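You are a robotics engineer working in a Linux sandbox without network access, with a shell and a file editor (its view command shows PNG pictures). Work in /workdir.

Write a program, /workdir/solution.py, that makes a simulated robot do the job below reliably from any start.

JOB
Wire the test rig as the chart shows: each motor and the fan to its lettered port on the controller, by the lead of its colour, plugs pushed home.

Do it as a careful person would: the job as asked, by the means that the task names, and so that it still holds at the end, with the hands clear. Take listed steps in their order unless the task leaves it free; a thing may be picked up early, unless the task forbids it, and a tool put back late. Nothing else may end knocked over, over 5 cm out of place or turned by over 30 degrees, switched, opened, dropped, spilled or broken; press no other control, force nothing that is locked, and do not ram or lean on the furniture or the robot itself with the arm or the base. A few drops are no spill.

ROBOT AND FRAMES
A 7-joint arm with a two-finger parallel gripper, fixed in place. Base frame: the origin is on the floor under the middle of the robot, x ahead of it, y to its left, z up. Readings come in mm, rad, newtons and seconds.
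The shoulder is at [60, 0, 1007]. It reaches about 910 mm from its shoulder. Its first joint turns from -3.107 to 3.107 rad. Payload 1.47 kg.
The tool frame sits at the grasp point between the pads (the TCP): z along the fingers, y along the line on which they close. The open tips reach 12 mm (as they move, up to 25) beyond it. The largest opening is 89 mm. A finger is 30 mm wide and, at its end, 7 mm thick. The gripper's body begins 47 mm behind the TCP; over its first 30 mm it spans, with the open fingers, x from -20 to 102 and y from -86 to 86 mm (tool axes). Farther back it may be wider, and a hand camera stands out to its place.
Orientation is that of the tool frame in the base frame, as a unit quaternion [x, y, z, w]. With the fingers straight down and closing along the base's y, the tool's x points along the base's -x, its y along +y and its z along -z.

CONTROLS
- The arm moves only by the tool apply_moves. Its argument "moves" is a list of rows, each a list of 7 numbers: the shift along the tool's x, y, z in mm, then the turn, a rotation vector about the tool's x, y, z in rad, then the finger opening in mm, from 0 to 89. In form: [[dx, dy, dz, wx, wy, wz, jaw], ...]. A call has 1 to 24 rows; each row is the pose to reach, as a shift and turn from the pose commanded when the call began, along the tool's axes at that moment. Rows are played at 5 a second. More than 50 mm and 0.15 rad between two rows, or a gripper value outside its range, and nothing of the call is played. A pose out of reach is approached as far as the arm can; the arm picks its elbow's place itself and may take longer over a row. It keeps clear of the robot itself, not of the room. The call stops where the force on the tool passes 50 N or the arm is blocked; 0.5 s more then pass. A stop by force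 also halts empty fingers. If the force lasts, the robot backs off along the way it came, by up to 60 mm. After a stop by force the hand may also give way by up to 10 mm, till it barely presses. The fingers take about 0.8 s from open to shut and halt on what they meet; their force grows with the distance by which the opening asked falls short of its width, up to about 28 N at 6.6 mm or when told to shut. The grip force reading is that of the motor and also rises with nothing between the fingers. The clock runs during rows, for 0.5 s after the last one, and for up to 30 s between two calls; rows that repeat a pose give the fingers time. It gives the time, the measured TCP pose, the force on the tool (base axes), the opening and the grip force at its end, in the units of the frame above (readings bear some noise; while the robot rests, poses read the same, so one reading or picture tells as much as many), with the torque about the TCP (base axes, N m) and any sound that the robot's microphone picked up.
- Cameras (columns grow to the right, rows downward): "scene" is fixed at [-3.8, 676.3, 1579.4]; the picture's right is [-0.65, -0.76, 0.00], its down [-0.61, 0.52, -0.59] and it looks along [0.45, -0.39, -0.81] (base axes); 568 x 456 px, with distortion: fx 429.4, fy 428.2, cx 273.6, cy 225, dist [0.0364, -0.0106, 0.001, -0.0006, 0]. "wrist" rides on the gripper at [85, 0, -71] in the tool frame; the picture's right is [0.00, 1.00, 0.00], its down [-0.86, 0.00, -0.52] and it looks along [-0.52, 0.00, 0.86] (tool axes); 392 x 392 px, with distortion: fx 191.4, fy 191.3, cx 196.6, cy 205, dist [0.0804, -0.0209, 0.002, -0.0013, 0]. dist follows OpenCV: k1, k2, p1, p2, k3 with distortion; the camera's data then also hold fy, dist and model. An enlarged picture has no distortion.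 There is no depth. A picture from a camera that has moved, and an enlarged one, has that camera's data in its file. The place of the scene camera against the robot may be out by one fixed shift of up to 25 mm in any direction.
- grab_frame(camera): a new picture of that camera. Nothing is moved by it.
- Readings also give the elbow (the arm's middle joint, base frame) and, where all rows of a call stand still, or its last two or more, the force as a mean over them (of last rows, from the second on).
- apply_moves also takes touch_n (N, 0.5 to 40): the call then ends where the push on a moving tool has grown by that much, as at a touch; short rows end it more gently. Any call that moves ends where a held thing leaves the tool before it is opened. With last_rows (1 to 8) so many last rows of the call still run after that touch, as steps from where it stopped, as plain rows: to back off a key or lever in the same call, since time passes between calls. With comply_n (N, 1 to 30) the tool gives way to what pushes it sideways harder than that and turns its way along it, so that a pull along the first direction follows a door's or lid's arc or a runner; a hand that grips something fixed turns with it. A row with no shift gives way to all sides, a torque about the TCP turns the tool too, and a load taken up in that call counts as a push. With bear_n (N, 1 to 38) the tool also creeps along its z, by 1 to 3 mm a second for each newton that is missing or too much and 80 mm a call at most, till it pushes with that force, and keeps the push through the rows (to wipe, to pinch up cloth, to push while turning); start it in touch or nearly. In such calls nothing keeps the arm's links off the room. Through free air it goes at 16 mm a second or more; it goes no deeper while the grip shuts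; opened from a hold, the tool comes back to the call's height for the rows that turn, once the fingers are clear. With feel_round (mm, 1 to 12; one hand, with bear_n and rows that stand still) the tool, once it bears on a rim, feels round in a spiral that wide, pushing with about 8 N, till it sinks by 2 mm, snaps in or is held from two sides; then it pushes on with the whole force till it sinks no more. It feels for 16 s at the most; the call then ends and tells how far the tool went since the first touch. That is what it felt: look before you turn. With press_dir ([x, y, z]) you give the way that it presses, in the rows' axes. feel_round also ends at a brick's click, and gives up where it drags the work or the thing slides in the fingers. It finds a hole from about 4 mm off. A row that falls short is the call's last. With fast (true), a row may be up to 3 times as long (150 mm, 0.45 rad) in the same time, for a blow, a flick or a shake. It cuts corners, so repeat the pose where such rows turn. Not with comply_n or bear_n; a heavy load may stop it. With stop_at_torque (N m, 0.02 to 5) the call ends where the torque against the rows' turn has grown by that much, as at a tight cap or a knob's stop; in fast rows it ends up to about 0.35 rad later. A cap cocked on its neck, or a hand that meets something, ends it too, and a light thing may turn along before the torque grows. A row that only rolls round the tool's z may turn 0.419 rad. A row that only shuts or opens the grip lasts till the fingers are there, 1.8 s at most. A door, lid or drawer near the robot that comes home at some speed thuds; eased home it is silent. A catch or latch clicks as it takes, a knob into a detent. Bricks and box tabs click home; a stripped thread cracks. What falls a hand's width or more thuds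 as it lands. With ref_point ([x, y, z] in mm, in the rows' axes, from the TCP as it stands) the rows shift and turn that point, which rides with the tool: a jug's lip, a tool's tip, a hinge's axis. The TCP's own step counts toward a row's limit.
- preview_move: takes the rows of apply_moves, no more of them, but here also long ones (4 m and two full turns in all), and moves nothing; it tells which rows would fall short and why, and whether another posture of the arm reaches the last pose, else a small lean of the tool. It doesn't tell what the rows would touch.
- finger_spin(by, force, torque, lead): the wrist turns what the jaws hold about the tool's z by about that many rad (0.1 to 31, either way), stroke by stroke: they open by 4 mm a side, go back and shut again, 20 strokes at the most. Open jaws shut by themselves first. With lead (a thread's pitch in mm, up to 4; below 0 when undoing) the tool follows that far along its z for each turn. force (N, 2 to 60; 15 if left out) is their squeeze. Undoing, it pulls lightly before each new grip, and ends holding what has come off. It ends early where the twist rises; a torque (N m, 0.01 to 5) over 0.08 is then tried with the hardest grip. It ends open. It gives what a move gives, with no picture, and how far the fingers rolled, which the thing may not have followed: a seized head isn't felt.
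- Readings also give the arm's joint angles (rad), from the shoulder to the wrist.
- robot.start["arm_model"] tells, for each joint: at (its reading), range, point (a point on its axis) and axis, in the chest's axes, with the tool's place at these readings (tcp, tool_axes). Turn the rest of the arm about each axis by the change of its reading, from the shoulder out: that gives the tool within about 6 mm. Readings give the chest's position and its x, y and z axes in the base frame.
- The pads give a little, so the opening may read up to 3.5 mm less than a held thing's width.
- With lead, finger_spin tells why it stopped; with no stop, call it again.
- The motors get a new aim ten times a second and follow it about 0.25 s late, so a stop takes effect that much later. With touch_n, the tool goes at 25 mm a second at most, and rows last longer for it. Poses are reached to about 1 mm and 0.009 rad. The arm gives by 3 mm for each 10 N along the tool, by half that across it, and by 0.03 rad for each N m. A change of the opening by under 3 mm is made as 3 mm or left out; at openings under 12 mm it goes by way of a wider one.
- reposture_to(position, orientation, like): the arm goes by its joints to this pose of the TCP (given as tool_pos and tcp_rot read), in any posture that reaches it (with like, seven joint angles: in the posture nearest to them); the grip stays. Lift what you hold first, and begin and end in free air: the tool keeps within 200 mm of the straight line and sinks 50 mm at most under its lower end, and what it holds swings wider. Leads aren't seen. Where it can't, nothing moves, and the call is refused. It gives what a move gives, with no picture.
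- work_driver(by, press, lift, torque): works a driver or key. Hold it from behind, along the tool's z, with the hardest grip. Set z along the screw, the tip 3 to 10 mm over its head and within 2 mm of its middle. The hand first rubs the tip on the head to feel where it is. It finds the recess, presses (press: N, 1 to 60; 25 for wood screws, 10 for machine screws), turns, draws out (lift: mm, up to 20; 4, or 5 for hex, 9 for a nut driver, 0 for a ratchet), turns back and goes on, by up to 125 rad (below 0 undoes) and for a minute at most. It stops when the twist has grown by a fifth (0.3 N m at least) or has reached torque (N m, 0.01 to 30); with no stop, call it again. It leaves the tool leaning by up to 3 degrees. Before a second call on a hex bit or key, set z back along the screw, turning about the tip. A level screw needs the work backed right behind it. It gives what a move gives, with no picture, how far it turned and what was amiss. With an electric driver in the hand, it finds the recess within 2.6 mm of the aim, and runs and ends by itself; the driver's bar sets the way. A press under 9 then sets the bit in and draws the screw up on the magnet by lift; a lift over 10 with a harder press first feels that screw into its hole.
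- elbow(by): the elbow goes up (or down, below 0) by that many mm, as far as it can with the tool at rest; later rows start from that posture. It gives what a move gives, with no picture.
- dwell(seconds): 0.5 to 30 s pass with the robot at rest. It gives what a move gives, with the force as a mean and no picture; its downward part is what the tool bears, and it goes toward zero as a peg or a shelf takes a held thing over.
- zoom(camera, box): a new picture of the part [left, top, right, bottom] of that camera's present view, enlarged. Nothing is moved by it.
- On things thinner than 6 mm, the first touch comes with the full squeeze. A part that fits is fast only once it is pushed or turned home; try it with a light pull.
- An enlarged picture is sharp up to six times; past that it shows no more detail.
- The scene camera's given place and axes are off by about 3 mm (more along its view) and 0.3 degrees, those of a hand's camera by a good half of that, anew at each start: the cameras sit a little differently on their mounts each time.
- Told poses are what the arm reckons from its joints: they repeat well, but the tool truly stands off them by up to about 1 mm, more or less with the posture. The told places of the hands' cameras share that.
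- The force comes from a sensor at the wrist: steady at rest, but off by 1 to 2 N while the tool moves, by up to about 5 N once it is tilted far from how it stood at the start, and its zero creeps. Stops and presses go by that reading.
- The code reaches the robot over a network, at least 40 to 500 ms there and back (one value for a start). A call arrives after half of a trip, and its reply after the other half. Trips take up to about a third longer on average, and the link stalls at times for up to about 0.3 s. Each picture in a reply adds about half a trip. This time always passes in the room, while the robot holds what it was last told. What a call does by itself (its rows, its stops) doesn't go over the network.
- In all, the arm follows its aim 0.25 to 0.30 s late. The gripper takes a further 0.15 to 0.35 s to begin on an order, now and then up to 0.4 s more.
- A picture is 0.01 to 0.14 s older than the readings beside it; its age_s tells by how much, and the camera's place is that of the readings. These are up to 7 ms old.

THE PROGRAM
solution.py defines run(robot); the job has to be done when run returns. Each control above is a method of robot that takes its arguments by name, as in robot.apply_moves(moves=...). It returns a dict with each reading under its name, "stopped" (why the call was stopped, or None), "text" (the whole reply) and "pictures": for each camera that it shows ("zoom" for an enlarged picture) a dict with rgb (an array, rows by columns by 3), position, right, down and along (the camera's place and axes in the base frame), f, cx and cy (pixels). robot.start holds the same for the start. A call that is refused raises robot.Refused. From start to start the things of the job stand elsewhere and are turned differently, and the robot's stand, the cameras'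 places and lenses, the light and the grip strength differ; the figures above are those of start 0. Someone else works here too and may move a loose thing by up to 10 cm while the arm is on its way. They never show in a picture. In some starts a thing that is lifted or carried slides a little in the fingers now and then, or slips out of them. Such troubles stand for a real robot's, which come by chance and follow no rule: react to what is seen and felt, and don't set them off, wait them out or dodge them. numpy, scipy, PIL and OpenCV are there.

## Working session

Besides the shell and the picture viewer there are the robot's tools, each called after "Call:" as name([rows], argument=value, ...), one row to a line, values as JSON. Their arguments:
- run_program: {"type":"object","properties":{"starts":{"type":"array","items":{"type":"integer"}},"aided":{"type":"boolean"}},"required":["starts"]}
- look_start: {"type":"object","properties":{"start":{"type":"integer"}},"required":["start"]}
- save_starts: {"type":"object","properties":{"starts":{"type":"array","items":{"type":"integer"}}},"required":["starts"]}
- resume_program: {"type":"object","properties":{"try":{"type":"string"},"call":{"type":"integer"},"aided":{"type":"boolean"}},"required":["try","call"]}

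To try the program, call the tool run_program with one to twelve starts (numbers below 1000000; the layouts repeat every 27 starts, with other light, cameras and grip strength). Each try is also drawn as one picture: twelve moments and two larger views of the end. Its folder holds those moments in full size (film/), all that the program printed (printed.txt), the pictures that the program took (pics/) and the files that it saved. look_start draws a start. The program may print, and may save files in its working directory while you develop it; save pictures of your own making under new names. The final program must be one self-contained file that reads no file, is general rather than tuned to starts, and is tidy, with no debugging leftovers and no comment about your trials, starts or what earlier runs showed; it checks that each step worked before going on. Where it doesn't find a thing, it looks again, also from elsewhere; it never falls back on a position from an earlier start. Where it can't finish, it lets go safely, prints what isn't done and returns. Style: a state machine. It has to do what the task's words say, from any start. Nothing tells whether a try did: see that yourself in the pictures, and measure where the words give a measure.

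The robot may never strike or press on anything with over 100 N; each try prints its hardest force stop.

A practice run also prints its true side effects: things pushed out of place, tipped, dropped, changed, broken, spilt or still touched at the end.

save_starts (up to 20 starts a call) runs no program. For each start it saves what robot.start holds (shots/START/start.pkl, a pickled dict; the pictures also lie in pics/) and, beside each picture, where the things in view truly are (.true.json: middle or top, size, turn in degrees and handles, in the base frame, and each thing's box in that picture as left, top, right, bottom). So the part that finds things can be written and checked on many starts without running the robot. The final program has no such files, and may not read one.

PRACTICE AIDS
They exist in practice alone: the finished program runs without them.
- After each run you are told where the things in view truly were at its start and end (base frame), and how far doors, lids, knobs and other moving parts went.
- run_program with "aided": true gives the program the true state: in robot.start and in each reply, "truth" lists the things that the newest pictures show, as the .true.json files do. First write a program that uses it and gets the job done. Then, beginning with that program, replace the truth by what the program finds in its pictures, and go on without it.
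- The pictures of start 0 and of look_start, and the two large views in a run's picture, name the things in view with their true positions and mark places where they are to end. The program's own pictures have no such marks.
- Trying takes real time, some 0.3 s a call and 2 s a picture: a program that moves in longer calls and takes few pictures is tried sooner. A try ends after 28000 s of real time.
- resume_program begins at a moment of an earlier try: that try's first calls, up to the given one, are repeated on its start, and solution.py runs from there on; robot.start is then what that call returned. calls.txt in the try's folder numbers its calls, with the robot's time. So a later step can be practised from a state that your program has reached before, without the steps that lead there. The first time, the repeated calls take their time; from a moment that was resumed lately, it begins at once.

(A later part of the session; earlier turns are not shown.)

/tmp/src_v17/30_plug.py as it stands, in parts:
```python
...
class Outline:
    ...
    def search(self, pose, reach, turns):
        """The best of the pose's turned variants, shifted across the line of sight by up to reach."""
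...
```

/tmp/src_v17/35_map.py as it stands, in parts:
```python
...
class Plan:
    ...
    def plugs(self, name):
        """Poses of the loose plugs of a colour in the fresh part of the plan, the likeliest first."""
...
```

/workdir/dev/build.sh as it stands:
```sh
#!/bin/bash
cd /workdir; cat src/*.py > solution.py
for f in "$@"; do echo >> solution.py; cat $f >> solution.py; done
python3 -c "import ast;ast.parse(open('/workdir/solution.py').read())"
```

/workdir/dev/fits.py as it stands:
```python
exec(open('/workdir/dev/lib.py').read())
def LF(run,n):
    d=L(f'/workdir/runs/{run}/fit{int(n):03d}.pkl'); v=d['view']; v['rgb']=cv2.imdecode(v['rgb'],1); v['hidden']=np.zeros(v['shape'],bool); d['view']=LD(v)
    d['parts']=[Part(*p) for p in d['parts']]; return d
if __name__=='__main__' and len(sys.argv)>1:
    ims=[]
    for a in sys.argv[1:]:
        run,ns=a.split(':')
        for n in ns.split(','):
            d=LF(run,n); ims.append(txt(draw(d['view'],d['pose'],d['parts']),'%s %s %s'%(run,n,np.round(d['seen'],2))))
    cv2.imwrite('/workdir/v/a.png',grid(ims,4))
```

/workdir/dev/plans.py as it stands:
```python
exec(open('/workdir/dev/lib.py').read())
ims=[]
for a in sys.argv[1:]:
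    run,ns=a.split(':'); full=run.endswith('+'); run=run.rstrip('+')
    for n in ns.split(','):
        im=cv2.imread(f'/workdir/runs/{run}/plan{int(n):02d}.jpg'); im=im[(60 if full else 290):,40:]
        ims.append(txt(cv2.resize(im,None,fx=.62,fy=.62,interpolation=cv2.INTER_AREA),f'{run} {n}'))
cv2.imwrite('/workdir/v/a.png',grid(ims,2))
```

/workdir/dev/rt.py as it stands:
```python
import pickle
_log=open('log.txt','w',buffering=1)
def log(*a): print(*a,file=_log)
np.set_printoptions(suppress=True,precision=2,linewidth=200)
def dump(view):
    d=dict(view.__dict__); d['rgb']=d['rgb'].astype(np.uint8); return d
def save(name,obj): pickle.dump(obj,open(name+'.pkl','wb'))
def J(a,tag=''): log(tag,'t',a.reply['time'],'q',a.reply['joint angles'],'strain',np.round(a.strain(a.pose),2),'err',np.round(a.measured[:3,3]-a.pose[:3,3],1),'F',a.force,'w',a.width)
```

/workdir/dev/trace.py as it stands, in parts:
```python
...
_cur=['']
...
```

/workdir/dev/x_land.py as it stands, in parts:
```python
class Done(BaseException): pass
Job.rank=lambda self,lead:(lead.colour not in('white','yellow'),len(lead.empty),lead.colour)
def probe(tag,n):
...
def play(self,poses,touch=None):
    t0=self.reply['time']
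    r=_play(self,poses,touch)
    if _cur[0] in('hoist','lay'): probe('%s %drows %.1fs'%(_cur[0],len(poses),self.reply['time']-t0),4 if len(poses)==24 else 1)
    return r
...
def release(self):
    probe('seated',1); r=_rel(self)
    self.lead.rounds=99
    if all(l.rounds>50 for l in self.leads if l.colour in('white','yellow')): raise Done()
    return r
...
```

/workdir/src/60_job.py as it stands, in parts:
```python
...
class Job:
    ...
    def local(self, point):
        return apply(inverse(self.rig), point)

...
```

View /workdir/runs/020_start28/film.png

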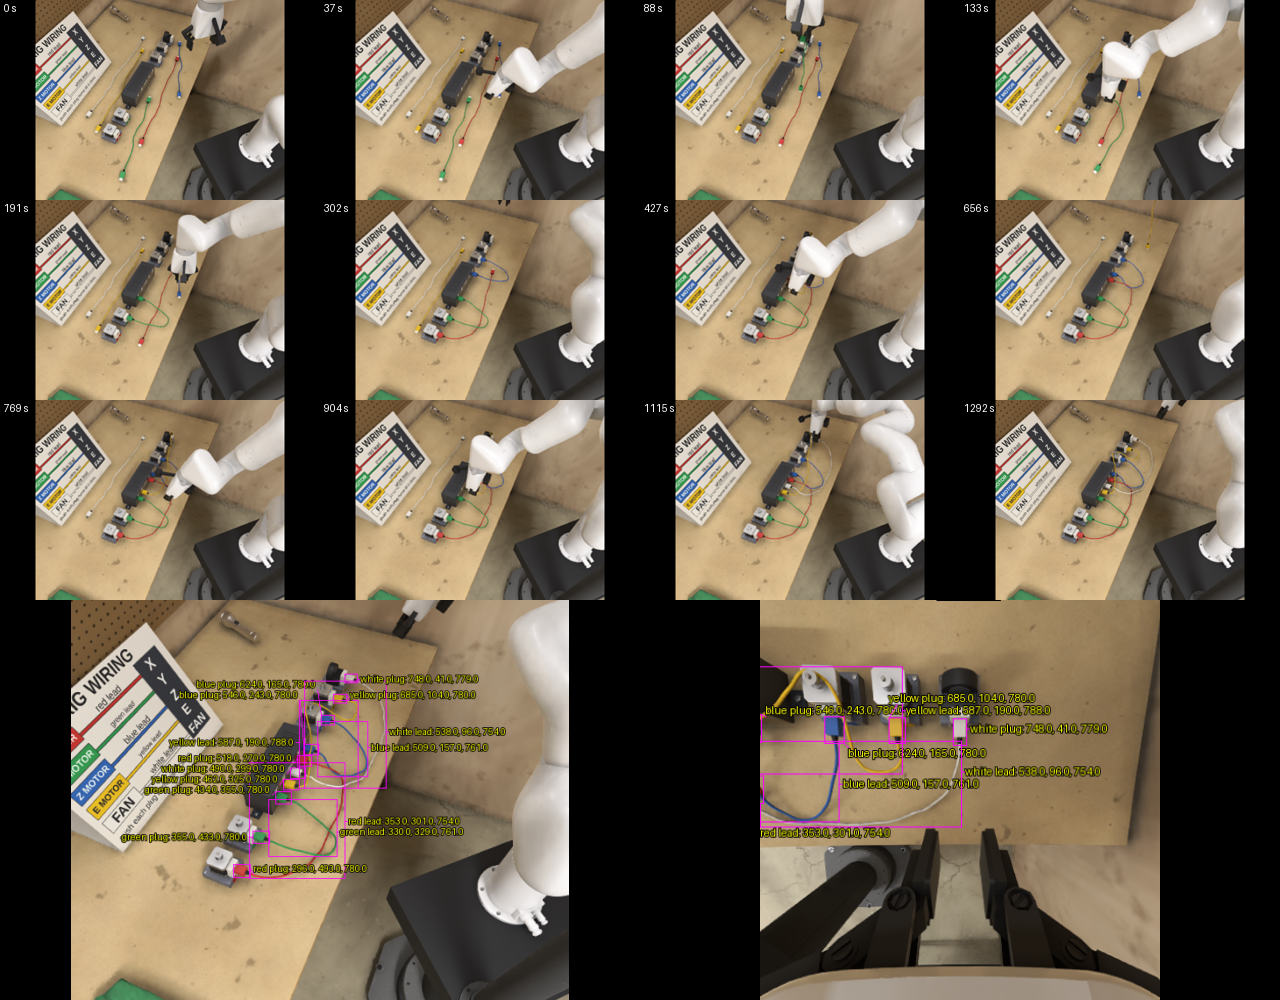

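```bash
cd /workdir; grep -E "plan(0[7-9]|1[0-8]) " runs/020_start28/log.txt | cut -c1-120; python3 dev/plans.py 020_start28:8,9,12,17 020_start32:8 020_start38:10
```

```text
   plan07 yellow ['(-272.0 102.0 6.0 h180 u0 r0)', '(240.0 134.0 6.0 h6 u0 r0)'] take (240.0 134.0 6.0 h6 u0 r0) cost 0.
   plan08 yellow ['(412.0 30.0 6.0 h78 u0 r0)']
   plan09 yellow ['(412.0 30.0 6.0 h78 u0 r0)']
   plan10 yellow ['(412.0 30.0 6.0 h78 u0 r0)']
   plan11 yellow ['(412.0 30.0 6.0 h78 u0 r0)']
   plan12 yellow ['(412.0 30.0 6.0 h78 u0 r0)']
   plan13 yellow ['(412.0 30.0 6.0 h78 u0 r0)']
   plan14 yellow ['(410.0 30.0 6.0 h90 u0 r0)']
   plan15 white ['(338.0 172.0 6.0 h0 u0 r0)', '(-224.0 178.0 6.0 h180 u0 r0)'] take (-224.0 178.0 6.0 h180 u0 r0) cost 
   plan16 white ['(414.0 -114.0 6.0 h36 u0 r0)'] take (414.0 -114.0 6.0 h36 u0 r0) cost 0.0 firm to 365 
   plan17 yellow ['(412.0 30.0 6.0 h90 u0 r0)']
   plan18 yellow ['(320.0 -18.0 6.0 h-84 u0 r0)'] take (320.0 -18.0 6.0 h-84 u0 r0) cost 7.0 weak to 274 
```

View /workdir/v/a.png

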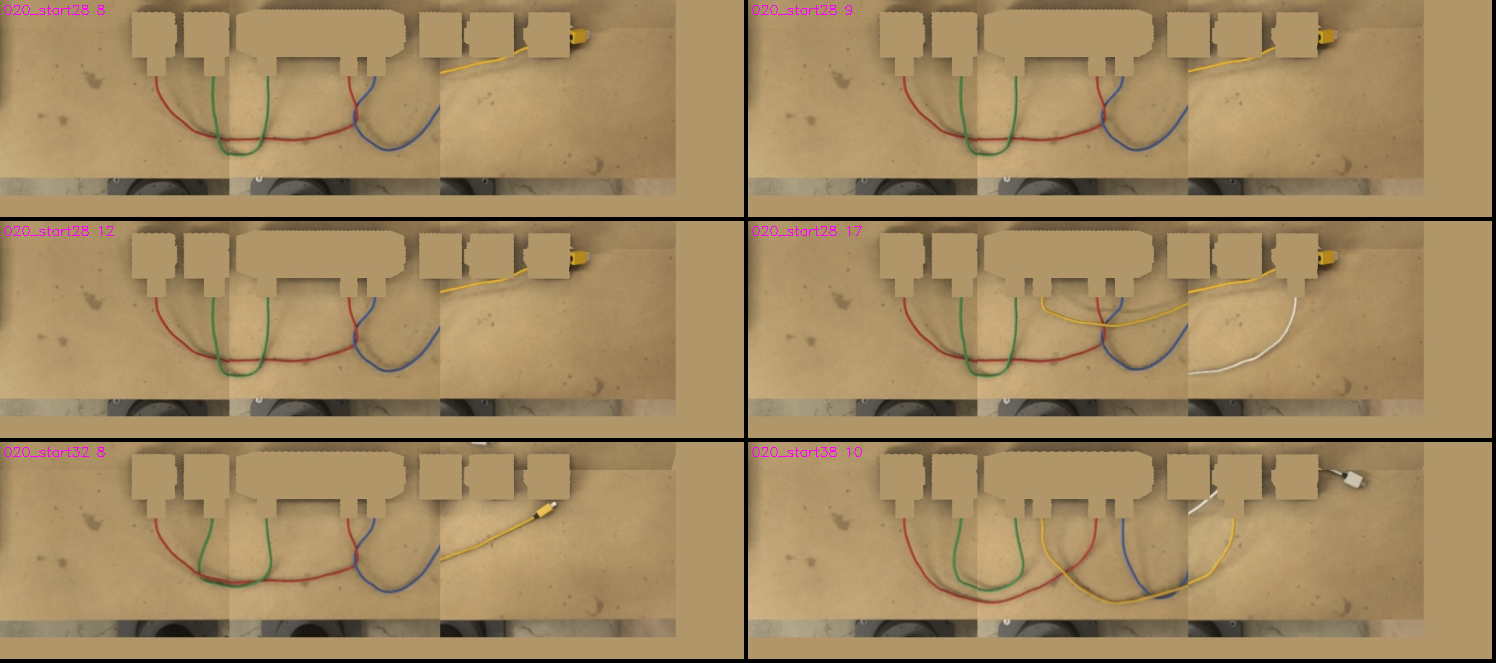

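```bash
cd /workdir; python3 - <<'E'
s=open('dev/x_land.py').read()
s=s.replace("if _cur[0] in('hoist','lay')","if _cur[0] in('hoist','lay','insert')").replace("4 if len(poses)==24 else 1","1")
s=s.replace("if all(l.rounds>50 for l in self.leads if l.colour in('white','yellow')): raise Done()","raise Done()")
s=s.replace("Job.rank=lambda self,lead:(lead.colour not in('white','yellow'),len(lead.empty),lead.colour)","Job.rank=lambda self,lead:(lead.colour!=('yellow' if self.leads[3].plugs and abs(self.local(self.leads[3].plugs[0][:3,3])[0]+self.local(self.leads[3].plugs[1][:3,3])[0])<80 else 'white'))")
open('dev/x_land.py','w').write(s)
E
dev/build.sh dev/rt.py dev/trace.py dev/x_land.py
```

```text
(no output)
```

Call:
run_program(starts=[28,38], aided=true)

```text
start 28: the program ran to its end; ended at 152 s after 122 calls; force stops 0; side effects: none; picture: runs/021_start28/film.png
truly, at the start (base frame, mm): red lead middle [440.0, 248.0, 743.0]; red plug middle [251.0, 420.0, 746.0], turned 48.0 degrees; red plug middle [633.0, 78.0, 746.0], turned -130.0 degrees; green lead middle [294.0, 425.0, 743.0]; green plug middle [151.0, 532.0, 746.0], turned 53.0 degrees; green plug middle [437.0, 317.0, 746.0], turned -127.0 degrees; blue lead middle [573.0, 91.0, 743.0]; blue plug middle [413.0, 170.0, 746.0], turned 64.0 degrees; blue plug middle [735.0, 15.0, 746.0], turned -115.0 degrees; yellow lead middle [570.0, 401.0, 743.0]; yellow plug middle [378.0, 571.0, 746.0], turned 49.0 degrees; yellow plug middle [762.0, 232.0, 746.0], turned -131.0 degrees; white lead middle [662.0, 392.0, 742.0]; white plug middle [464.0, 593.0, 746.0], turned 44.0 degrees; white plug middle [859.0, 190.0, 746.0], turned -136.0 degrees
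truly, at the end (base frame, mm): red lead middle [440.0, 248.0, 743.0]; red plug middle [251.0, 420.0, 746.0], turned 48.0 degrees; red plug middle [632.0, 78.0, 746.0], turned -130.0 degrees; green lead middle [294.0, 425.0, 743.0]; green plug middle [151.0, 532.0, 746.0], turned 53.0 degrees; green plug middle [437.0, 317.0, 746.0], turned -127.0 degrees; blue lead middle [573.0, 91.0, 743.0]; blue plug middle [413.0, 170.0, 746.0], turned 64.0 degrees; blue plug middle [735.0, 15.0, 746.0], turned -115.0 degrees; yellow lead middle [553.0, 149.0, 749.0]; yellow plug middle [701.0, -41.0, 746.0], turned -167.0 degrees; yellow plug middle [462.0, 327.0, 780.0], turned -45.0 degrees; white lead middle [662.0, 392.0, 742.0]; white plug middle [464.0, 593.0, 746.0], turned 44.0 degrees; white plug middle [859.0, 190.0, 746.0], turned -136.0 degrees

start 38: the program ran to its end; ended at 179 s after 137 calls; force stops 0; side effects: none; picture: runs/021_start38/film.png
truly, at the start (base frame, mm): red lead middle [374.0, 411.0, 742.0]; red plug middle [213.0, 607.0, 746.0], turned 27.0 degrees; red plug middle [545.0, 221.0, 746.0], turned -139.0 degrees; green lead middle [253.0, 362.0, 743.0]; green plug middle [126.0, 488.0, 746.0], turned 45.0 degrees; green plug middle [379.0, 235.0, 746.0], turned -135.0 degrees; blue lead middle [580.0, 23.0, 743.0]; blue plug middle [467.0, 162.0, 746.0], turned 39.0 degrees; blue plug middle [694.0, -115.0, 746.0], turned -141.0 degrees; yellow lead middle [668.0, 319.0, 743.0]; yellow plug middle [477.0, 490.0, 746.0], turned 48.0 degrees; yellow plug middle [860.0, 149.0, 746.0], turned -131.0 degrees; white lead middle [607.0, 466.0, 742.0]; white plug middle [442.0, 695.0, 746.0], turned 35.0 degrees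; white plug middle [778.0, 242.0, 746.0], turned -140.0 degrees
truly, at the end (base frame, mm): red lead middle [374.0, 411.0, 742.0]; red plug middle [213.0, 607.0, 746.0], turned 27.0 degrees; red plug middle [545.0, 221.0, 746.0], turned -139.0 degrees; green lead middle [253.0, 362.0, 743.0]; green plug middle [126.0, 488.0, 746.0], turned 45.0 degrees; green plug middle [379.0, 235.0, 746.0], turned -135.0 degrees; blue lead middle [580.0, 23.0, 743.0]; blue plug middle [467.0, 162.0, 746.0], turned 39.0 degrees; blue plug middle [694.0, -115.0, 746.0], turned -141.0 degrees; yellow lead middle [669.0, 320.0, 743.0]; yellow plug middle [477.0, 490.0, 746.0], turned 48.0 degrees; yellow plug middle [861.0, 148.0, 746.0], turned -131.0 degrees; white lead middle [638.0, 151.0, 770.0]; white plug middle [840.0, 3.0, 748.0], turned -159.0 degrees; white plug middle [490.0, 299.0, 780.0], turned -45.0 degrees
```

```bash
cd /workdir; for s in 28 38; do grep -E "^   P |spot|HOIST|LAY" runs/021_start$s/log.txt | cut -c1-150; done
```

```text
   plan01 yellow ['(-270.0 102.0 6.0 h180 u0 r0)', '(238.0 134.0 6.0 h6 u0 r0)'] take (238.0 134.0 6.0 h6 u0 r0) cost 0.8 firm to 274 RELAY
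77 HOIST yellow
   P hoist 14rows 4.7s tool [-64. 134. 426.] h3 lean [ 1. 21.] pred [-118.  135.  -85.] ['-264 100 10']
   P hoist 24rows 5.5s tool [-254.  135.  623.] h3 lean [-13.  52.] pred [-316.  135.  126.] ['-329 128 146']
87 LAY yellow
   P lay 24rows 6.1s tool [-105.   65.  623.] h54 lean [-3. 45.] pred [-125.   58.   97.] ['-180 71 121']
   P lay 24rows 5.5s tool [ 44.  -5. 623.] h105 lean [ 8. 38.] pred [ 56. -20.  95.] ['16 -8 119']
   P lay 24rows 5.4s tool [193. -75. 623.] h156 lean [18. 31.] pred [249. -94. 119.] ['210 -67 138']
   P lay 24rows 5.5s tool [ 306. -128.  525.] h-164 lean [15. 15.] pred [ 384. -109.   33.] ['316 -97 44']
   P lay 24rows 5.5s tool [ 306. -128.  517.] h-164 lean [15. 15.] pred [ 384. -109.   25.] ['361 -106 37']
   P lay 24rows 5.5s tool [ 306. -128.  510.] h-164 lean [15. 15.] pred [ 384. -109.   18.] ['364 -106 28']
   P lay 24rows 5.5s tool [ 306. -128.  503.] h-164 lean [15. 15.] pred [ 384. -109.   11.] ['366 -106 25']
   P lay 15rows 3.7s tool [ 306. -128.  499.] h-164 lean [15. 15.] pred [ 384. -109.    7.] ['366 -106 21']
   P lay 10rows 2.7s tool [ 236. -128.  429.] h-164 lean [15. 15.] pred [ 314. -109.  -63.] ['383 -102 13']
   P lay 12rows 3.0s tool [ -10. -100.  130.] h-164 lean [0. 0.] pred [  45.  -85. -380.] ['389 -104 9']
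   spot (360.0 -110.0 6.0 h0 u0 r0)
   P insert 18rows 4.3s tool [-40. -64.  92.] h90 lean [ 0. 12.] pred [ -40. -107. -427.] ['388 -103 6']
   P insert 3rows 1.7s tool [-40. -37.  62.] h89 lean [-0. 12.] pred [ -40.  -80. -456.] ['388 -103 6']
   P insert 3rows 1.2s tool [-40. -28.  62.] h89 lean [-0. 12.] pred [ -40.  -71. -456.] ['388 -103 6']
   P insert 1rows 0.9s tool [-40. -26.  62.] h89 lean [-0. 12.] pred [ -40.  -68. -456.] ['388 -103 6']
   P insert 1rows 0.9s tool [-40. -23.  62.] h89 lean [-0. 12.] pred [ -40.  -66. -456.] ['388 -103 6']
   P insert 1rows 0.9s tool [-40. -21.  62.] h89 lean [-0. 12.] pred [ -40.  -63. -456.] ['388 -103 6']
   P insert 1rows 0.9s tool [-40. -18.  62.] h89 lean [-0. 12.] pred [ -40.  -61. -456.] ['388 -103 6']
   P seated tool [-40. -18.  62.] h89 lean [-0. 12.] pred [ -40.  -61. -456.] ['388 -103 6']
   plan01 white ['(-314.0 236.0 6.0 h168 u0 r0)', '(242.0 154.0 6.0 h-0 u0 r0)'] take (242.0 154.0 6.0 h-0 u0 r0) cost 6.9 firm to 365 RELAY
84 HOIST white
   P hoist 17rows 4.6s tool [-85. 141. 456.] h-5 lean [ 0. 27.] pred [-142.  150. -106.] ['-303 231 8']
   P hoist 24rows 5.6s tool [-294.  135.  673.] h-5 lean [-19.  63.] pred [-364.  135.  134.] ['-340 177 150']
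94 LAY white
   P lay 24rows 6.1s tool [-117.   65.  673.] h50 lean [-4. 55.] pred [-136.   68.   94.] ['-142 34 115']
   P lay 24rows 5.6s tool [ 59.  -5. 673.] h106 lean [12. 47.] pred [75. -9. 93.] ['83 -26 114']
   P lay 24rows 5.8s tool [236. -75. 673.] h162 lean [27. 39.] pred [304. -92. 127.] ['286 -69 141']
   P lay 24rows 5.6s tool [ 369. -128.  569.] h-155 lean [25. 22.] pred [461. -85.  40.] ['411 -96 40']
   P lay 24rows 5.8s tool [ 369. -128.  561.] h-155 lean [25. 22.] pred [461. -85.  33.] ['426 -97 34']
   P lay 24rows 5.6s tool [ 369. -128.  554.] h-155 lean [25. 22.] pred [461. -85.  26.] ['426 -97 28']
   P lay 24rows 5.6s tool [ 369. -128.  547.] h-155 lean [25. 22.] pred [461. -85.  19.] ['426 -97 22']
   P lay 15rows 3.8s tool [ 369. -128.  543.] h-155 lean [25. 22.] pred [461. -85.  14.] ['426 -96 22']
   P lay 10rows 2.9s tool [ 299. -128.  473.] h-155 lean [25. 22.] pred [391. -85. -56.] ['443 -89 12']
   P lay 15rows 3.8s tool [  30. -100.  130.] h-155 lean [0. 0.] pred [  81.  -73. -434.] ['462 -57 9']
   spot (430.0 -90.0 6.0 h-0 u0 r0)
   P insert 19rows 4.9s tool [  0. -61.  90.] h90 lean [0. 4.] pred [  -0. -107. -476.] ['-']
   P insert 3rows 2.0s tool [ -0. -34.  61.] h90 lean [2. 5.] pred [  -0.  -80. -505.] ['-']
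   P insert 3rows 1.5s tool [ -0. -25.  61.] h90 lean [2. 5.] pred [  -0.  -71. -505.] ['-']
   P insert 1rows 1.0s tool [ -0. -23.  61.] h90 lean [2. 5.] pred [  -0.  -69. -505.] ['-']
   P insert 1rows 1.0s tool [ -0. -20.  61.] h90 lean [2. 5.] pred [  -0.  -66. -505.] ['-']
   P insert 1rows 1.0s tool [ -0. -18.  61.] h90 lean [2. 5.] pred [  -0.  -64. -505.] ['-']
   P insert 1rows 1.0s tool [ -0. -15.  61.] h90 lean [2. 5.] pred [  -0.  -61. -505.] ['-']
   P seated tool [ -0. -15.  61.] h90 lean [2. 5.] pred [  -0.  -61. -505.] ['-']
```

```bash
cd /workdir; for s in 28 30 31 35 43; do echo == $s; grep -h PUSH runs/020_start$s/log.txt | sed 's/   PUSH //; s/socket \[ *\([-0-9.]*\) [^]]*\]/\1/; s/aim 0.5//; s/HIT True//' | cut -c1-170 | awk 'NR<=11'; done
```

```text
== 28
 green -80.   err [-0.1  0.7 -0.1] F [ -0. -13.   4.] [(5, 6.4), (8, 5.5), (11, 4.0), (14, 3.3), (13, -0.7), 't6']
 green -190.1   err [-0.6 -0.   0.1] F [ 1. -8.  3.] [(6, 6.7), (9, 5.2), (12, 4.2), (8, 0.0), 't5']
 blue 80.1  felt err [-0.   0.5  1.8] F [ 0. -0. -1.] [(9, 7.8), (0, -0.5), 't6']
 blue 190.4  felt err [-0.9  0.8  1.7] F [ 0. -2. -1.] [(10, 8.1), (2, -0.8), 't12']
 red -275.1   err [-0.5  0.6 -0. ] F [  1. -10.   3.] [(7, 6.8), (8, 5.1), (11, 4.4), (15, 3.5), (10, -0.6), 't6']
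 red 39.8  felt err [-0.5  0.4  0.1] F [ 1. -1. -0.] [(9, 8.0), (1, -0.4), 't6']
 yellow -39.9  felt err [-0.8  1.   1.2] F [ 1. -1.  0.] [(7, 7.0), (1, -1.0), 't6']
 yellow -39.9  felt err [-1.7  0.6  1.5] F [ 1. -1. -0.] [(5, 7.6), (1, -0.6), 't12']
 yellow -39.9  felt err [-0.5  0.9  0.5] F [ 0. -1. -1.] [(5, 7.3), (1, -0.9), 't6']
 yellow -39.9  felt err [-0.8  0.6  0.4] F [ 0. -1. -1.] [(6, 7.1), (1, -0.6), 't6']
 yellow -39.9  felt err [-0.8  0.9  0.7] F [ 0. -1. -1.] [(7, 7.2), (1, -0.9), 't6']
== 30
 green -80.   err [-0.4 -0.4 -0.2] F [-0. -8.  3.] [(6, 6.2), (8, 4.6), (11, 3.8), (8, 0.4), 't6']
 green -80.   err [-0.5  0.8 -0.5] F [ -1. -13.   4.] [(7, 6.9), (9, 5.4), (11, 4.3), (14, 3.5), (13, -0.8), 't7']
 green -189.7   err [-0.8  0.8 -0.4] F [ -1. -11.   3.] [(7, 6.8), (8, 5.6), (11, 4.2), (15, 3.0), (11, -0.8), 't6']
 blue 79.8  felt err [-0.5  0.5  0.9] F [-0. -1. -1.] [(7, 7.7), (1, -0.5), 't7']
 blue 189.9  felt err [-1.   0.7  1.3] F [-0. -2. -0.] [(9, 7.1), (2, -0.7), 't8']
 red -274.4   err [-1.4  0.5  0.2] F [  0. -13.   3.] [(6, 6.7), (9, 5.5), (12, 4.4), (15, 3.9), (13, -0.5), 't6']
 red 40.  felt err [-1.1  1.4 -1.3] F [  1. -10.   2.] [(7, 7.0), (6, 3.0), (14, 2.8), (10, -1.4), 't22']
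HIT False yellow -39.8  felt err [-1.1  7.4  9.3] F [  0. -25.   7.] [(9, 7.3), (9, 6.1), (13, 6.0), (18, 5.8), (24, 5.4), (26, 3.3), (26, 1.4), (25, -2.6), (28, -3.0), (
 yellow -39.8  felt err [-1.   1.   0.7] F [-0. -2. -1.] [(8, 7.1), (2, -1.0), 't7']
 yellow 275.  felt err [-0.9  0.8  1. ] F [-0. -3. -1.] [(8, 8.6), (3, -0.8), 't9']
 white -0.   err [-1.3 -0.6 -0.6] F [ -0. -10.   2.] [(7, 6.7), (9, 5.3), (13, 4.3), (10, 0.6), 't6']
== 31
 green -80.2   err [ 0.4  0.9 -0.6] F [  1. -12.   4.] [(7, 6.6), (8, 4.8), (11, 3.9), (15, 2.9), (12, -0.9), 't8']
 green -190.1  felt err [0.5 1.2 1.5] F [-0. -1.  0.] [(6, 7.3), (1, -1.2), 't8']
 red -275.1   err [0.2 0.8 0.3] F [  2. -12.   5.] [(7, 6.7), (13, 6.4), (12, 3.8), (15, 3.2), (12, -0.8), 't7']
 red 40.1   err [ 0.5  0.5 -0.2] F [-0. -9.  2.] [(7, 6.2), (10, 4.8), (13, 3.7), (9, -0.5), 't6']
 blue 80.4   err [0.4 0.7 0.2] F [ -1. -14.   5.] [(6, 5.9), (8, 4.7), (13, 3.7), (10, 2.4), (14, -0.7), 't7']
 blue 190.4   err [0.6 0.8 0.3] F [ -3. -12.   5.] [(7, 6.8), (13, 6.5), (12, 4.0), (16, 3.2), (12, -0.8), 't7']
 yellow -40.2   err [0.5 0.8 0. ] F [  0. -10.   4.] [(7, 6.4), (10, 4.5), (14, 3.6), (10, -0.8), 't6']
 yellow 275.3  felt err [0.2 1.2 1.9] F [-0. -1.  0.] [(7, 7.3), (1, -1.2), 't9']
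MISS False white -0.1   err [ 0.6 -4.1 -1.6] F [ 0. 21. -8.] [(8, 6.7), (13, 6.2), (17, 5.8), (22, 5.4), (26, 4.4), (28, 3.2), (30, 1.8), (-21, 4.1), 't11']
 white -0.1 aim 2.5  err [ 0.2 -0.  -0. ] F [-0. -8.  2.] [(5, 6.5), (9, 4.9), (11, 4.2), (8, 0.0), 't6']
 white 365.4   err [0.6 0.9 0.2] F [ -5. -12.   6.] [(5, 6.8), (8, 5.1), (12, 3.9), (14, 3.1), (12, -0.9), 't8']
== 35
 green -79.8  felt err [0.1 0.9 1.1] F [-0. -1.  0.] [(8, 7.1), (1, -0.9), 't8']
 green -190.  felt err [-0.1  0.8  1.3] F [-0. -0. -0.] [(7, 7.1), (0, -0.8), 't7']
 blue 80.   err [ 0.4  0.6 -0.6] F [ -2. -11.   5.] [(5, 6.4), (8, 4.7), (12, 3.9), (15, 3.3), (11, -0.6), 't7']
 blue 190.  felt err [-1.1  0.1  1.5] F [-0. -2. -1.] [(10, 8.1), (2, -0.1), 't12']
 red 39.9  felt err [0.9 0.9 1.9] F [ -3. -14.   6.] [(6, 7.8), (1, 0.6), (6, 0.6), (11, 0.5), (14, -0.9), 't12']
 red -274.7   err [-0.6 -0.6 -0.2] F [-0. -8.  3.] [(5, 6.9), (7, 5.6), (11, 5.0), (8, 0.6), 't6']
HIT False yellow -40.  felt err [-1.3  4.3  5.2] F [  6. -27.   6.] [(7, 7.5), (2, 3.0), (9, 2.9), (16, 2.6), (21, 2.3), (26, 2.1), (26, 0.3), (27, -1.4), (27, -4.3), 't2
 yellow -40.  felt err [0.1 0.2 0.5] F [ 0. -1.  0.] [(5, 7.4), (1, -0.2), 't7']
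 yellow 275.2   err [0.4 0.3 0. ] F [ -3. -12.   5.] [(5, 6.6), (9, 6.1), (11, 4.5), (15, 3.8), (12, -0.3), 't7']
 white -0.1  felt err [0.  1.5 1.2] F [ -1. -12.  -3.] [(6, 7.8), (8, 4.1), (13, 3.9), (18, 3.7), (25, 3.5), (12, -1.5), 't24']
 white 365.1   err [ 0.3  0.2 -0.2] F [ -6. -14.   4.] [(7, 6.6), (9, 5.1), (11, 4.5), (15, 3.3), (14, -0.2), 't7']
== 43
 green -79.9   err [-0.1  1.1 -0.4] F [ -0. -11.   4.] [(7, 6.3), (8, 4.8), (12, 3.5), (15, 3.1), (11, -1.1), 't7']
 green -190.   err [-0.4  0.8  0.3] F [  1. -12.   6.] [(5, 6.5), (9, 4.9), (12, 3.9), (14, 3.1), (12, -0.8), 't7']
 blue 80.   err [0.  0.7 0.3] F [ -2. -11.   5.] [(7, 6.8), (8, 5.9), (11, 4.2), (14, 3.7), (11, -0.7), 't7']
HIT False blue 189.9  felt err [-0.6  0.  -7.1] F [ -5. -28.   2.] [(6, 7.5), (1, 6.8), (4, 6.8), (9, 6.7), (12, 6.6), (17, 6.5), (21, 5.9), (22, 5.3), (24, 4.3), (25, 3.
 blue 189.9   err [0.1 0.4 0.9] F [ -4. -11.   6.] [(6, 6.7), (10, 6.7), (11, 4.4), (14, 3.8), (11, -0.4), 't7']
 red -275.2   err [-0.4  0.6  0.3] F [  1. -11.   3.] [(6, 6.7), (7, 5.1), (11, 4.2), (15, 3.3), (11, -0.6), 't7']
 red 40.   err [0.  0.6 0.5] F [ -3. -13.   5.] [(7, 6.9), (13, 6.5), (12, 3.7), (15, 3.2), (13, -0.6), 't8']
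 yellow -40.   err [-0.2  0.9  0.2] F [ -1. -12.   5.] [(6, 6.7), (9, 5.7), (12, 3.7), (14, 3.2), (12, -0.9), 't7']
 yellow 274.8  felt err [-0.3  1.4  2.9] F [ 1. -1. -1.] [(6, 7.1), (1, -1.4), 't8']
 white -0.1   err [-0.2  0.4 -0.3] F [  1. -11.   4.] [(5, 6.8), (8, 5.2), (10, 4.6), (14, 3.4), (11, -0.4), 't7']
 white 364.9   err [0.4 1.2 0.6] F [ -5. -12.   6.] [(5, 6.9), (6, 4.9), (9, 4.4), (11, 3.5), (15, 2.8), (12, -1.2), 't9']
```

```bash
cd /workdir; show(){ awk -v a=$2 -v b=$3 '/^[0-9]+ [A-Z]/{t=$1} t>=a&&t<b' runs/$1/log.txt | cut -c1-${4:-175} | sed 's/  */ /g'; }; show 020_start30 150 206; echo; show 020_start30 530 680; echo ==36; show 020_start36 85 135
```

```text
156 GRIP green
 fit006 look 0.51 (-307.5 -110.7 6.5 h129 u-8 r-2) moved [-0.1 4.4 0.5] intool [ 5.3 -6.4 109.2] pitch 11.7 roll 1.8
 fit007 look 0.94 (-306.5 -106.8 8.6 h128 u0 r90) moved [ 2.4 -0.4 -1.3] intool [ 8. -3.3 107.3] pitch 4.0 roll -86.0
 fit008 look 1.00 (-306.3 -107.2 8.3 h128 u-0 r90) moved [-0.4 -0.3 -0.1] intool [ 8.5 -0.6 52.8] pitch 3.9 roll -86.1
 fit009 look 0.99 (-306.7 -107.1 9.0 h128 u0 r90) moved [ 0.3 0.7 -0.2] intool [ 8.6 0.9 17.8] pitch 3.5 roll -86.5
 width 11.9 tool (-301.4 -115.4 26.2 h128 u4 r180)
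 fit010 held 0.94 (-304.4 -108.4 67.9 h128 u1 r90) moved [-0.5 -0.1 0.8] intool [ 8.1 0.8 17.9] pitch 3.3 roll -86.7
164 INSERT green
164 PUT_DOWN green
175 GRIP green
 fit011 look 0.14 (-351.0 -91.4 7.1 h-178 u9 r-1) moved [ 1. -8.6 1.1] intool [ 12.3 44.9 102.8] pitch -8.6 roll 1.2
 fit012 look 0.22 (-353.8 -91.4 9.3 h178 u-7 r92) moved [3.8 0.3 8.6] intool [ 15. 44.8 100.6] pitch 6.8 roll -82.9
 fit013 look 0.16 (-354.5 -94.3 12.9 h175 u7 r1) moved [ 4.5 -5.7 -1.1] intool [15.7 41.9 97. ] pitch -7.3 roll -1.3
 fit014 look 0.23 (-356.3 -91.1 16.9 h165 u-11 r88) moved [ 6.3 -0.1 8.9] intool [17.5 45.1 93. ] pitch 11.5 roll -78.8
 fit015 look 0.23 (-358.9 -94.8 21.4 h162 u15 r-0) moved [ 8.9 -5.2 -2.6] intool [20.1 41.5 88.5] pitch -15.6 roll 0.1
 fit016 look 0.24 (-358.0 -93.1 19.5 h149 u-5 r94) moved [ 8. -7.5 6.9] intool [19.3 43.2 90.4] pitch 5.9 roll -83.2
 SETBACK Setback('the plug is not where it was') 
175 RECOVER green
175 LET_GO green
180 CHOOSE green
 plan03 green ['(-354.0 -90.0 6.0 h144 u0 r0)'] take (-354.0 -90.0 6.0 h144 u0 r0) cost 4.0 firm to -189 
183 PICK green
189 GRIP green
 fit017 look 0.48 (-352.1 -92.0 6.0 h143 u-11 r-4) moved [-2.7 0.5 0. ] intool [ 1.8 0. 109.5] pitch 15.3 roll 3.9
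 fit018 look 0.51 (-351.6 -89.3 9.9 h145 u-15 r88) moved [-1.5 0.9 2. ] intool [ 3.1 2.6 105.8] pitch 19.3 roll -70.6
 fit019 look 0.45 (-354.5 -90.4 13.7 h143 u-19 r2) moved [ 0.2 0.6 -0.3] intool [ 5.1 -0.1 102. ] pitch 22.4 roll -1.7
 fit020 look 0.41 (-355.1 -87.0 16.5 h145 u-2 r87) moved [ 2.7 -0.5 1.8] intool [ 7.8 2.4 99.5] pitch 5.5 roll -83.8
 fit021 look 0.41 (-358.5 -89.4 22.2 h146 u2 r4) moved [ 4. 2.1 -1.8] intool [ 9.5 -1.5 93.8] pitch 1.9 roll -4.2
 fit022 look 0.41 (-355.6 -86.8 25.9 h145 u-15 r86) moved [ 3.2 -1.1 1.6] intool [ 8.9 2.2 90.1] pitch 19.3 roll -70.4
 SETBACK Setback('the plug is not where it was') 
189 RECOVER green
189 LET_GO green
192 CHOOSE green
 plan04 green ['(-354.0 -90.0 6.0 h144 u0 r0)'] take (-354.0 -90.0 6.0 h144 u0 r0) cost 8.0 firm to -189 
195 PICK green
202 GRIP green
 fit023 look 0.42 (-352.6 -92.4 5.5 h147 u-4 r4) moved [-2.5 1.1 -0.5] intool [ 3.3 -1.8 110.7] pitch 7.5 roll -4.7
 fit024 look 0.49 (-352.1 -89.2 9.7 h144 u-15 r90) moved [-1.1 0.7 1.7] intool [ 4.9 1. 106.7] pitch 19.2 roll -70.8
 fit025 look 0.32 (-354.9 -90.3 13.7 h142 u-5 r-1) moved [ 0.5 0.8 -0.3] intool [ 6.8 -1.5 102.8] pitch 9.4 roll 1.3
 fit026 look 0.40 (-353.5 -88.4 15.1 h144 u-18 r90) moved [ 0.5 -1.9 1.6] intool [ 6.9 0.9 101.4] pitch 21.7 roll -68.3
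 fit027 look 0.42 (-358.6 -89.0 22.2 h146 u4 r3) moved [ 4.3 1.9 -1.8] intool [11.2 -2.6 94.6] pitch -0.1 roll -3.1
 fit028 look 0.56 (-355.6 -86.5 25.9 h145 u-16 r91) moved [ 3.3 -1.1 1.8] intool [10.5 1.2 90.8] pitch 20.0 roll -70.0
 SETBACK Setback('the plug is not where it was') 
202 RECOVER green
202 LET_GO green

530 PICK yellow
538 GRIP yellow
 fit069 look 0.90 (-151.2 99.6 6.2 h-173 u-0 r0) moved [-0.7 0.5 0.2] intool [ 3.2 13. 114.3] pitch 4.0 roll 9.8
 fit070 look 0.97 (-151.3 99.6 6.2 h-174 u-0 r0) moved [ 0. -0.1 0. ] intool [ 5.1 2.2 61.3] pitch 12.6 roll 9.5
 fit071 look 0.97 (-151.1 99.5 6.2 h-173 u-1 r-0) moved [-0.1 0.2 0. ] intool [ 7.9 0.5 27.9] pitch 4.6 roll 10.1
 width 0.0 tool (-142.0 104.9 33.2 h-174 u4 r-170)
 SETBACK Setback('the fingers did not close on the plug alone') 
546 RECOVER yellow
546 LET_GO yellow
550 CHOOSE yellow
 plan12 yellow ['(-152.0 98.0 6.0 h-174 u0 r0)', '(360.0 142.0 6.0 h6 u0 r0)'] take (-152.0 98.0 6.0 h-174 u0 r0) cost 7.0 firm to -39 RELAY
564 PICK yellow
571 GRIP yellow
 fit072 look 0.92 (-150.8 96.8 6.1 h-172 u0 r0) moved [-1.1 1.3 0.1] intool [ 1.8 12.5 114. ] pitch 4.2 roll 9.6
 fit073 look 0.99 (-151.0 97.2 6.3 h-172 u-0 r-0) moved [ 0.2 -0.4 0.2] intool [ 8.2 4. 57.1] pitch 4.6 roll 10.5
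 fit074 look 0.99 (-150.8 96.9 6.4 h-172 u-0 r-0) moved [-0.2 0.3 0.1] intool [ 8.2 -0.7 27.8] pitch 3.8 roll 9.8
 !! 579.0 stopped in row 1: the held thing left the tool; the commanded pose is now the measured one []
 width 0.0 tool (-142.7 105.9 35.1 h-172 u4 r-170)
 SETBACK Setback('stopped in row 1: the held thing left the tool; the commanded pose is now the measured one') 
579 RECOVER yellow
579 LET_GO yellow
582 CHOOSE yellow
 plan13 yellow ['(354.0 142.0 6.0 h6 u0 r0)', '(-158.0 86.0 6.0 h-168 u0 r0)'] take (-158.0 86.0 6.0 h-168 u0 r0) cost 4.0 firm to -39 RELAY
599 PICK yellow
606 GRIP yellow
 fit075 look 0.96 (-157.3 84.4 6.2 h-169 u1 r0) moved [-0.4 1.7 0.2] intool [ 3.8 12.2 111.8] pitch 3.1 roll 10.4
 fit076 look 0.99 (-157.4 84.4 6.2 h-169 u0 r0) moved [ 0.1 -0.1 -0.1] intool [ 5.4 4.3 60.6] pitch 8.3 roll 13.6
 fit077 look 0.98 (-157.1 84.7 6.1 h-168 u0 r0) moved [-0.3 -0.2 -0.1] intool [ 8.5 0.2 28.1] pitch 8.7 roll 13.6
 width 18.7 tool (-146.0 93.2 31.8 h-171 u8 r-166)
 fit078 held 1.00 (-157.7 91.4 64.5 h-168 u0 r-1) moved [ 0.1 -1.7 -0. ] intool [ 8.7 1.7 27.7] pitch 8.0 roll 15.1
616 HOIST yellow
626 LAY yellow
 spot (360.0 -100.0 6.0 h-0 u0 r0)
657 INSERT yellow
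 fit079 held 0.99 (-40.4 -52.1 69.9 h90 u0 r0) moved [-0. -0. -0.] intool [ 8.6 1.7 27.7] pitch 8.0 roll 14.8
 PUSH HIT False yellow socket [-39.8 0.1 40.4] aim 0.5 felt err [-1.1 7.4 9.3] F [ 0. -25. 7.] [(9, 7.3), (9, 6.1), (13, 6.0), (18, 5.8), (24, 5.4), (26, 3.3), (26, 
==36
92 INSERT green
 fit004 held 0.94 (-80.7 -52.5 68.9 h89 u-0 r-0) moved [-0.3 -0. -0.3] intool [ 9.1 0.2 23.6] pitch -7.2 roll 0.1
96 PUT_DOWN green
107 GRIP green
 fit005 look 0.26 (-106.7 -98.3 4.6 h19 u-8 r-6) moved [ 3.3 1.7 -1.4] intool [ 5.2 -1.3 105.3] pitch 8.0 roll 6.3
 fit006 look 0.35 (-105.6 -99.3 4.8 h27 u-9 r89) moved [ 4.4 -4.2 -0.7] intool [ 6.3 -0.4 105. ] pitch 9.5 roll -81.4
 fit007 look 0.22 (-102.8 -101.1 11.0 h19 u-2 r-9) moved [ 7.2 -1.1 -3. ] intool [ 9. 1.4 98.8] pitch 1.6 roll 9.2
 fit008 look 0.28 (-108.0 -100.1 16.3 h0 u-2 r105) moved [ 2. -0.7 0.1] intool [ 3.8 0.4 93.5] pitch 2.2 roll -75.6
 fit009 look 0.21 (-99.4 -102.4 18.1 h7 u-1 r-3) moved [10.6 -2.4 -5.9] intool [12.4 2.7 91.7] pitch 1.3 roll 3.2
 fit010 look 0.00 (-114.1 -104.1 28.8 h-12 u-2 r93) moved [-4.1 1.8 4.1] intool [-2.4 4.3 81. ] pitch 1.8 roll -86.4
 SETBACK Setback('the plug is not where it was') 
107 RECOVER green
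107 LET_GO green
112 CHOOSE green
 plan02 green ['(-410.0 -150.0 6.0 h138 u0 r0)', '(-106.0 -98.0 6.0 h42 u0 r0)'] take (-106.0 -98.0 6.0 h42 u0 r0) cost 6.2 firm to -80 
121 PICK green
128 GRIP green
 fit011 look 0.96 (-104.7 -99.4 4.8 h37 u1 r-1) moved [ 0. -1.9 -1.2] intool [ 3. 1.3 111.7] pitch 3.3 roll 1.0
 fit012 look 0.95 (-104.9 -99.5 4.2 h37 u0 r0) moved [-0.2 0.1 -0.6] intool [ 7.5 -0.3 57.8] pitch 4.2 roll 0.1
 fit013 look 0.97 (-105.0 -99.6 4.5 h37 u1 r-0) moved [-0.1 -0. 0.2] intool [ 8.4 0.4 23. ] pitch 3.8 roll 0.2
 width 18.0 tool (-113.4 -105.5 26.8 h37 u5 r-180)
 fit014 held 0.90 (-106.8 -100.5 63.8 h37 u-0 r-0) moved [-0.2 -0.1 0.1] intool [ 8.2 0.1 22.9] pitch 4.2 roll -0.1
```

```bash
cd /workdir; python3 dev/fits.py 020_start30:18,28,72,79 020_start43:23 020_start31:60; python3 - <<'E'
import glob,re
rows=[]
for f in sorted(glob.glob('/workdir/runs/020_*/log.txt')):
    h=[]
    for l in open(f):
        if ' held ' in l and 'intool' in l:
            m=re.search(r'held (\S+).*intool \[([^\]]*)\] pitch (\S+) roll (\S+)',l); h.append([float(m[1]),*map(float,m[2].split()),float(m[3]),float(m[4])])
        if 'width' in l: h=[]
        if ('PUSH' in l or 'PUT_DOWN' in l) and len(h)>1:
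            t=re.search(r"'t(\d+)'",l)
            rows.append((h[0][3],h[-1][4]-h[0][4],h[-1][5],h[-1][0],'PD' if 'PUT' in l else 'ok' if 'HIT True' in l else 'BAD',int(t[1]) if t else 0))
rows.sort()
print('; '.join('z%.1f dp%.0f r%.0f m%.2f %s t%d'%r for r in rows if r[0]>22.3 or r[4]!='ok' or abs(r[1])>3 or r[5]>13))
import numpy as np; print(np.percentile([r[0] for r in rows],[5,25,50,75,95]))
E
```

```text
z20.6 dp0 r1 m0.85 PD t0; z21.1 dp0 r-0 m0.93 ok t18; z21.2 dp1 r-0 m0.72 BAD t21; z21.8 dp-8 r0 m0.95 ok t7; z21.9 dp0 r0 m1.00 ok t22; z22.5 dp-0 r-0 m1.00 ok t6; z22.5 dp-0 r6 m0.96 ok t12; z22.5 dp0 r0 m1.00 ok t8; z22.6 dp0 r-0 m1.00 ok t6; z22.6 dp0 r-0 m1.00 ok t6; z22.6 dp0 r0 m1.00 ok t6; z22.7 dp0 r1 m0.99 ok t7; z22.8 dp-0 r-0 m1.00 ok t8; z22.8 dp0 r5 m0.98 ok t6; z22.9 dp0 r0 m1.00 ok t15; z22.9 dp0 r0 m1.00 ok t7; z23.3 dp0 r0 m0.94 PD t0; z23.3 dp0 r-0 m0.96 ok t6; z23.6 dp0 r5 m0.93 ok t7; z23.7 dp0 r-4 m0.94 ok t6; z23.9 dp0 r6 m0.97 ok t7; z24.2 dp0 r9 m0.90 BAD t27; z24.5 dp-6 r-0 m0.97 ok t6; z24.5 dp0 r-5 m0.95 ok t6; z24.6 dp-3 r0 m1.00 ok t6; z24.7 dp-0 r-3 m0.91 ok t24; z24.7 dp0 r-10 m0.91 ok t8; z24.8 dp0 r0 m1.00 ok t6; z24.9 dp0 r7 m1.00 ok t7; z24.9 dp0 r9 m0.91 ok t6; z25.2 dp-1 r-6 m0.87 ok t6; z25.2 dp-0 r-11 m0.94 BAD t11; z26.4 dp0 r5 m0.95 ok t6; z26.7 dp-1 r-4 m0.99 ok t7; z27.7 dp0 r15 m0.99 BAD t23
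[20.175 21.2   21.8   22.625 24.975]
```

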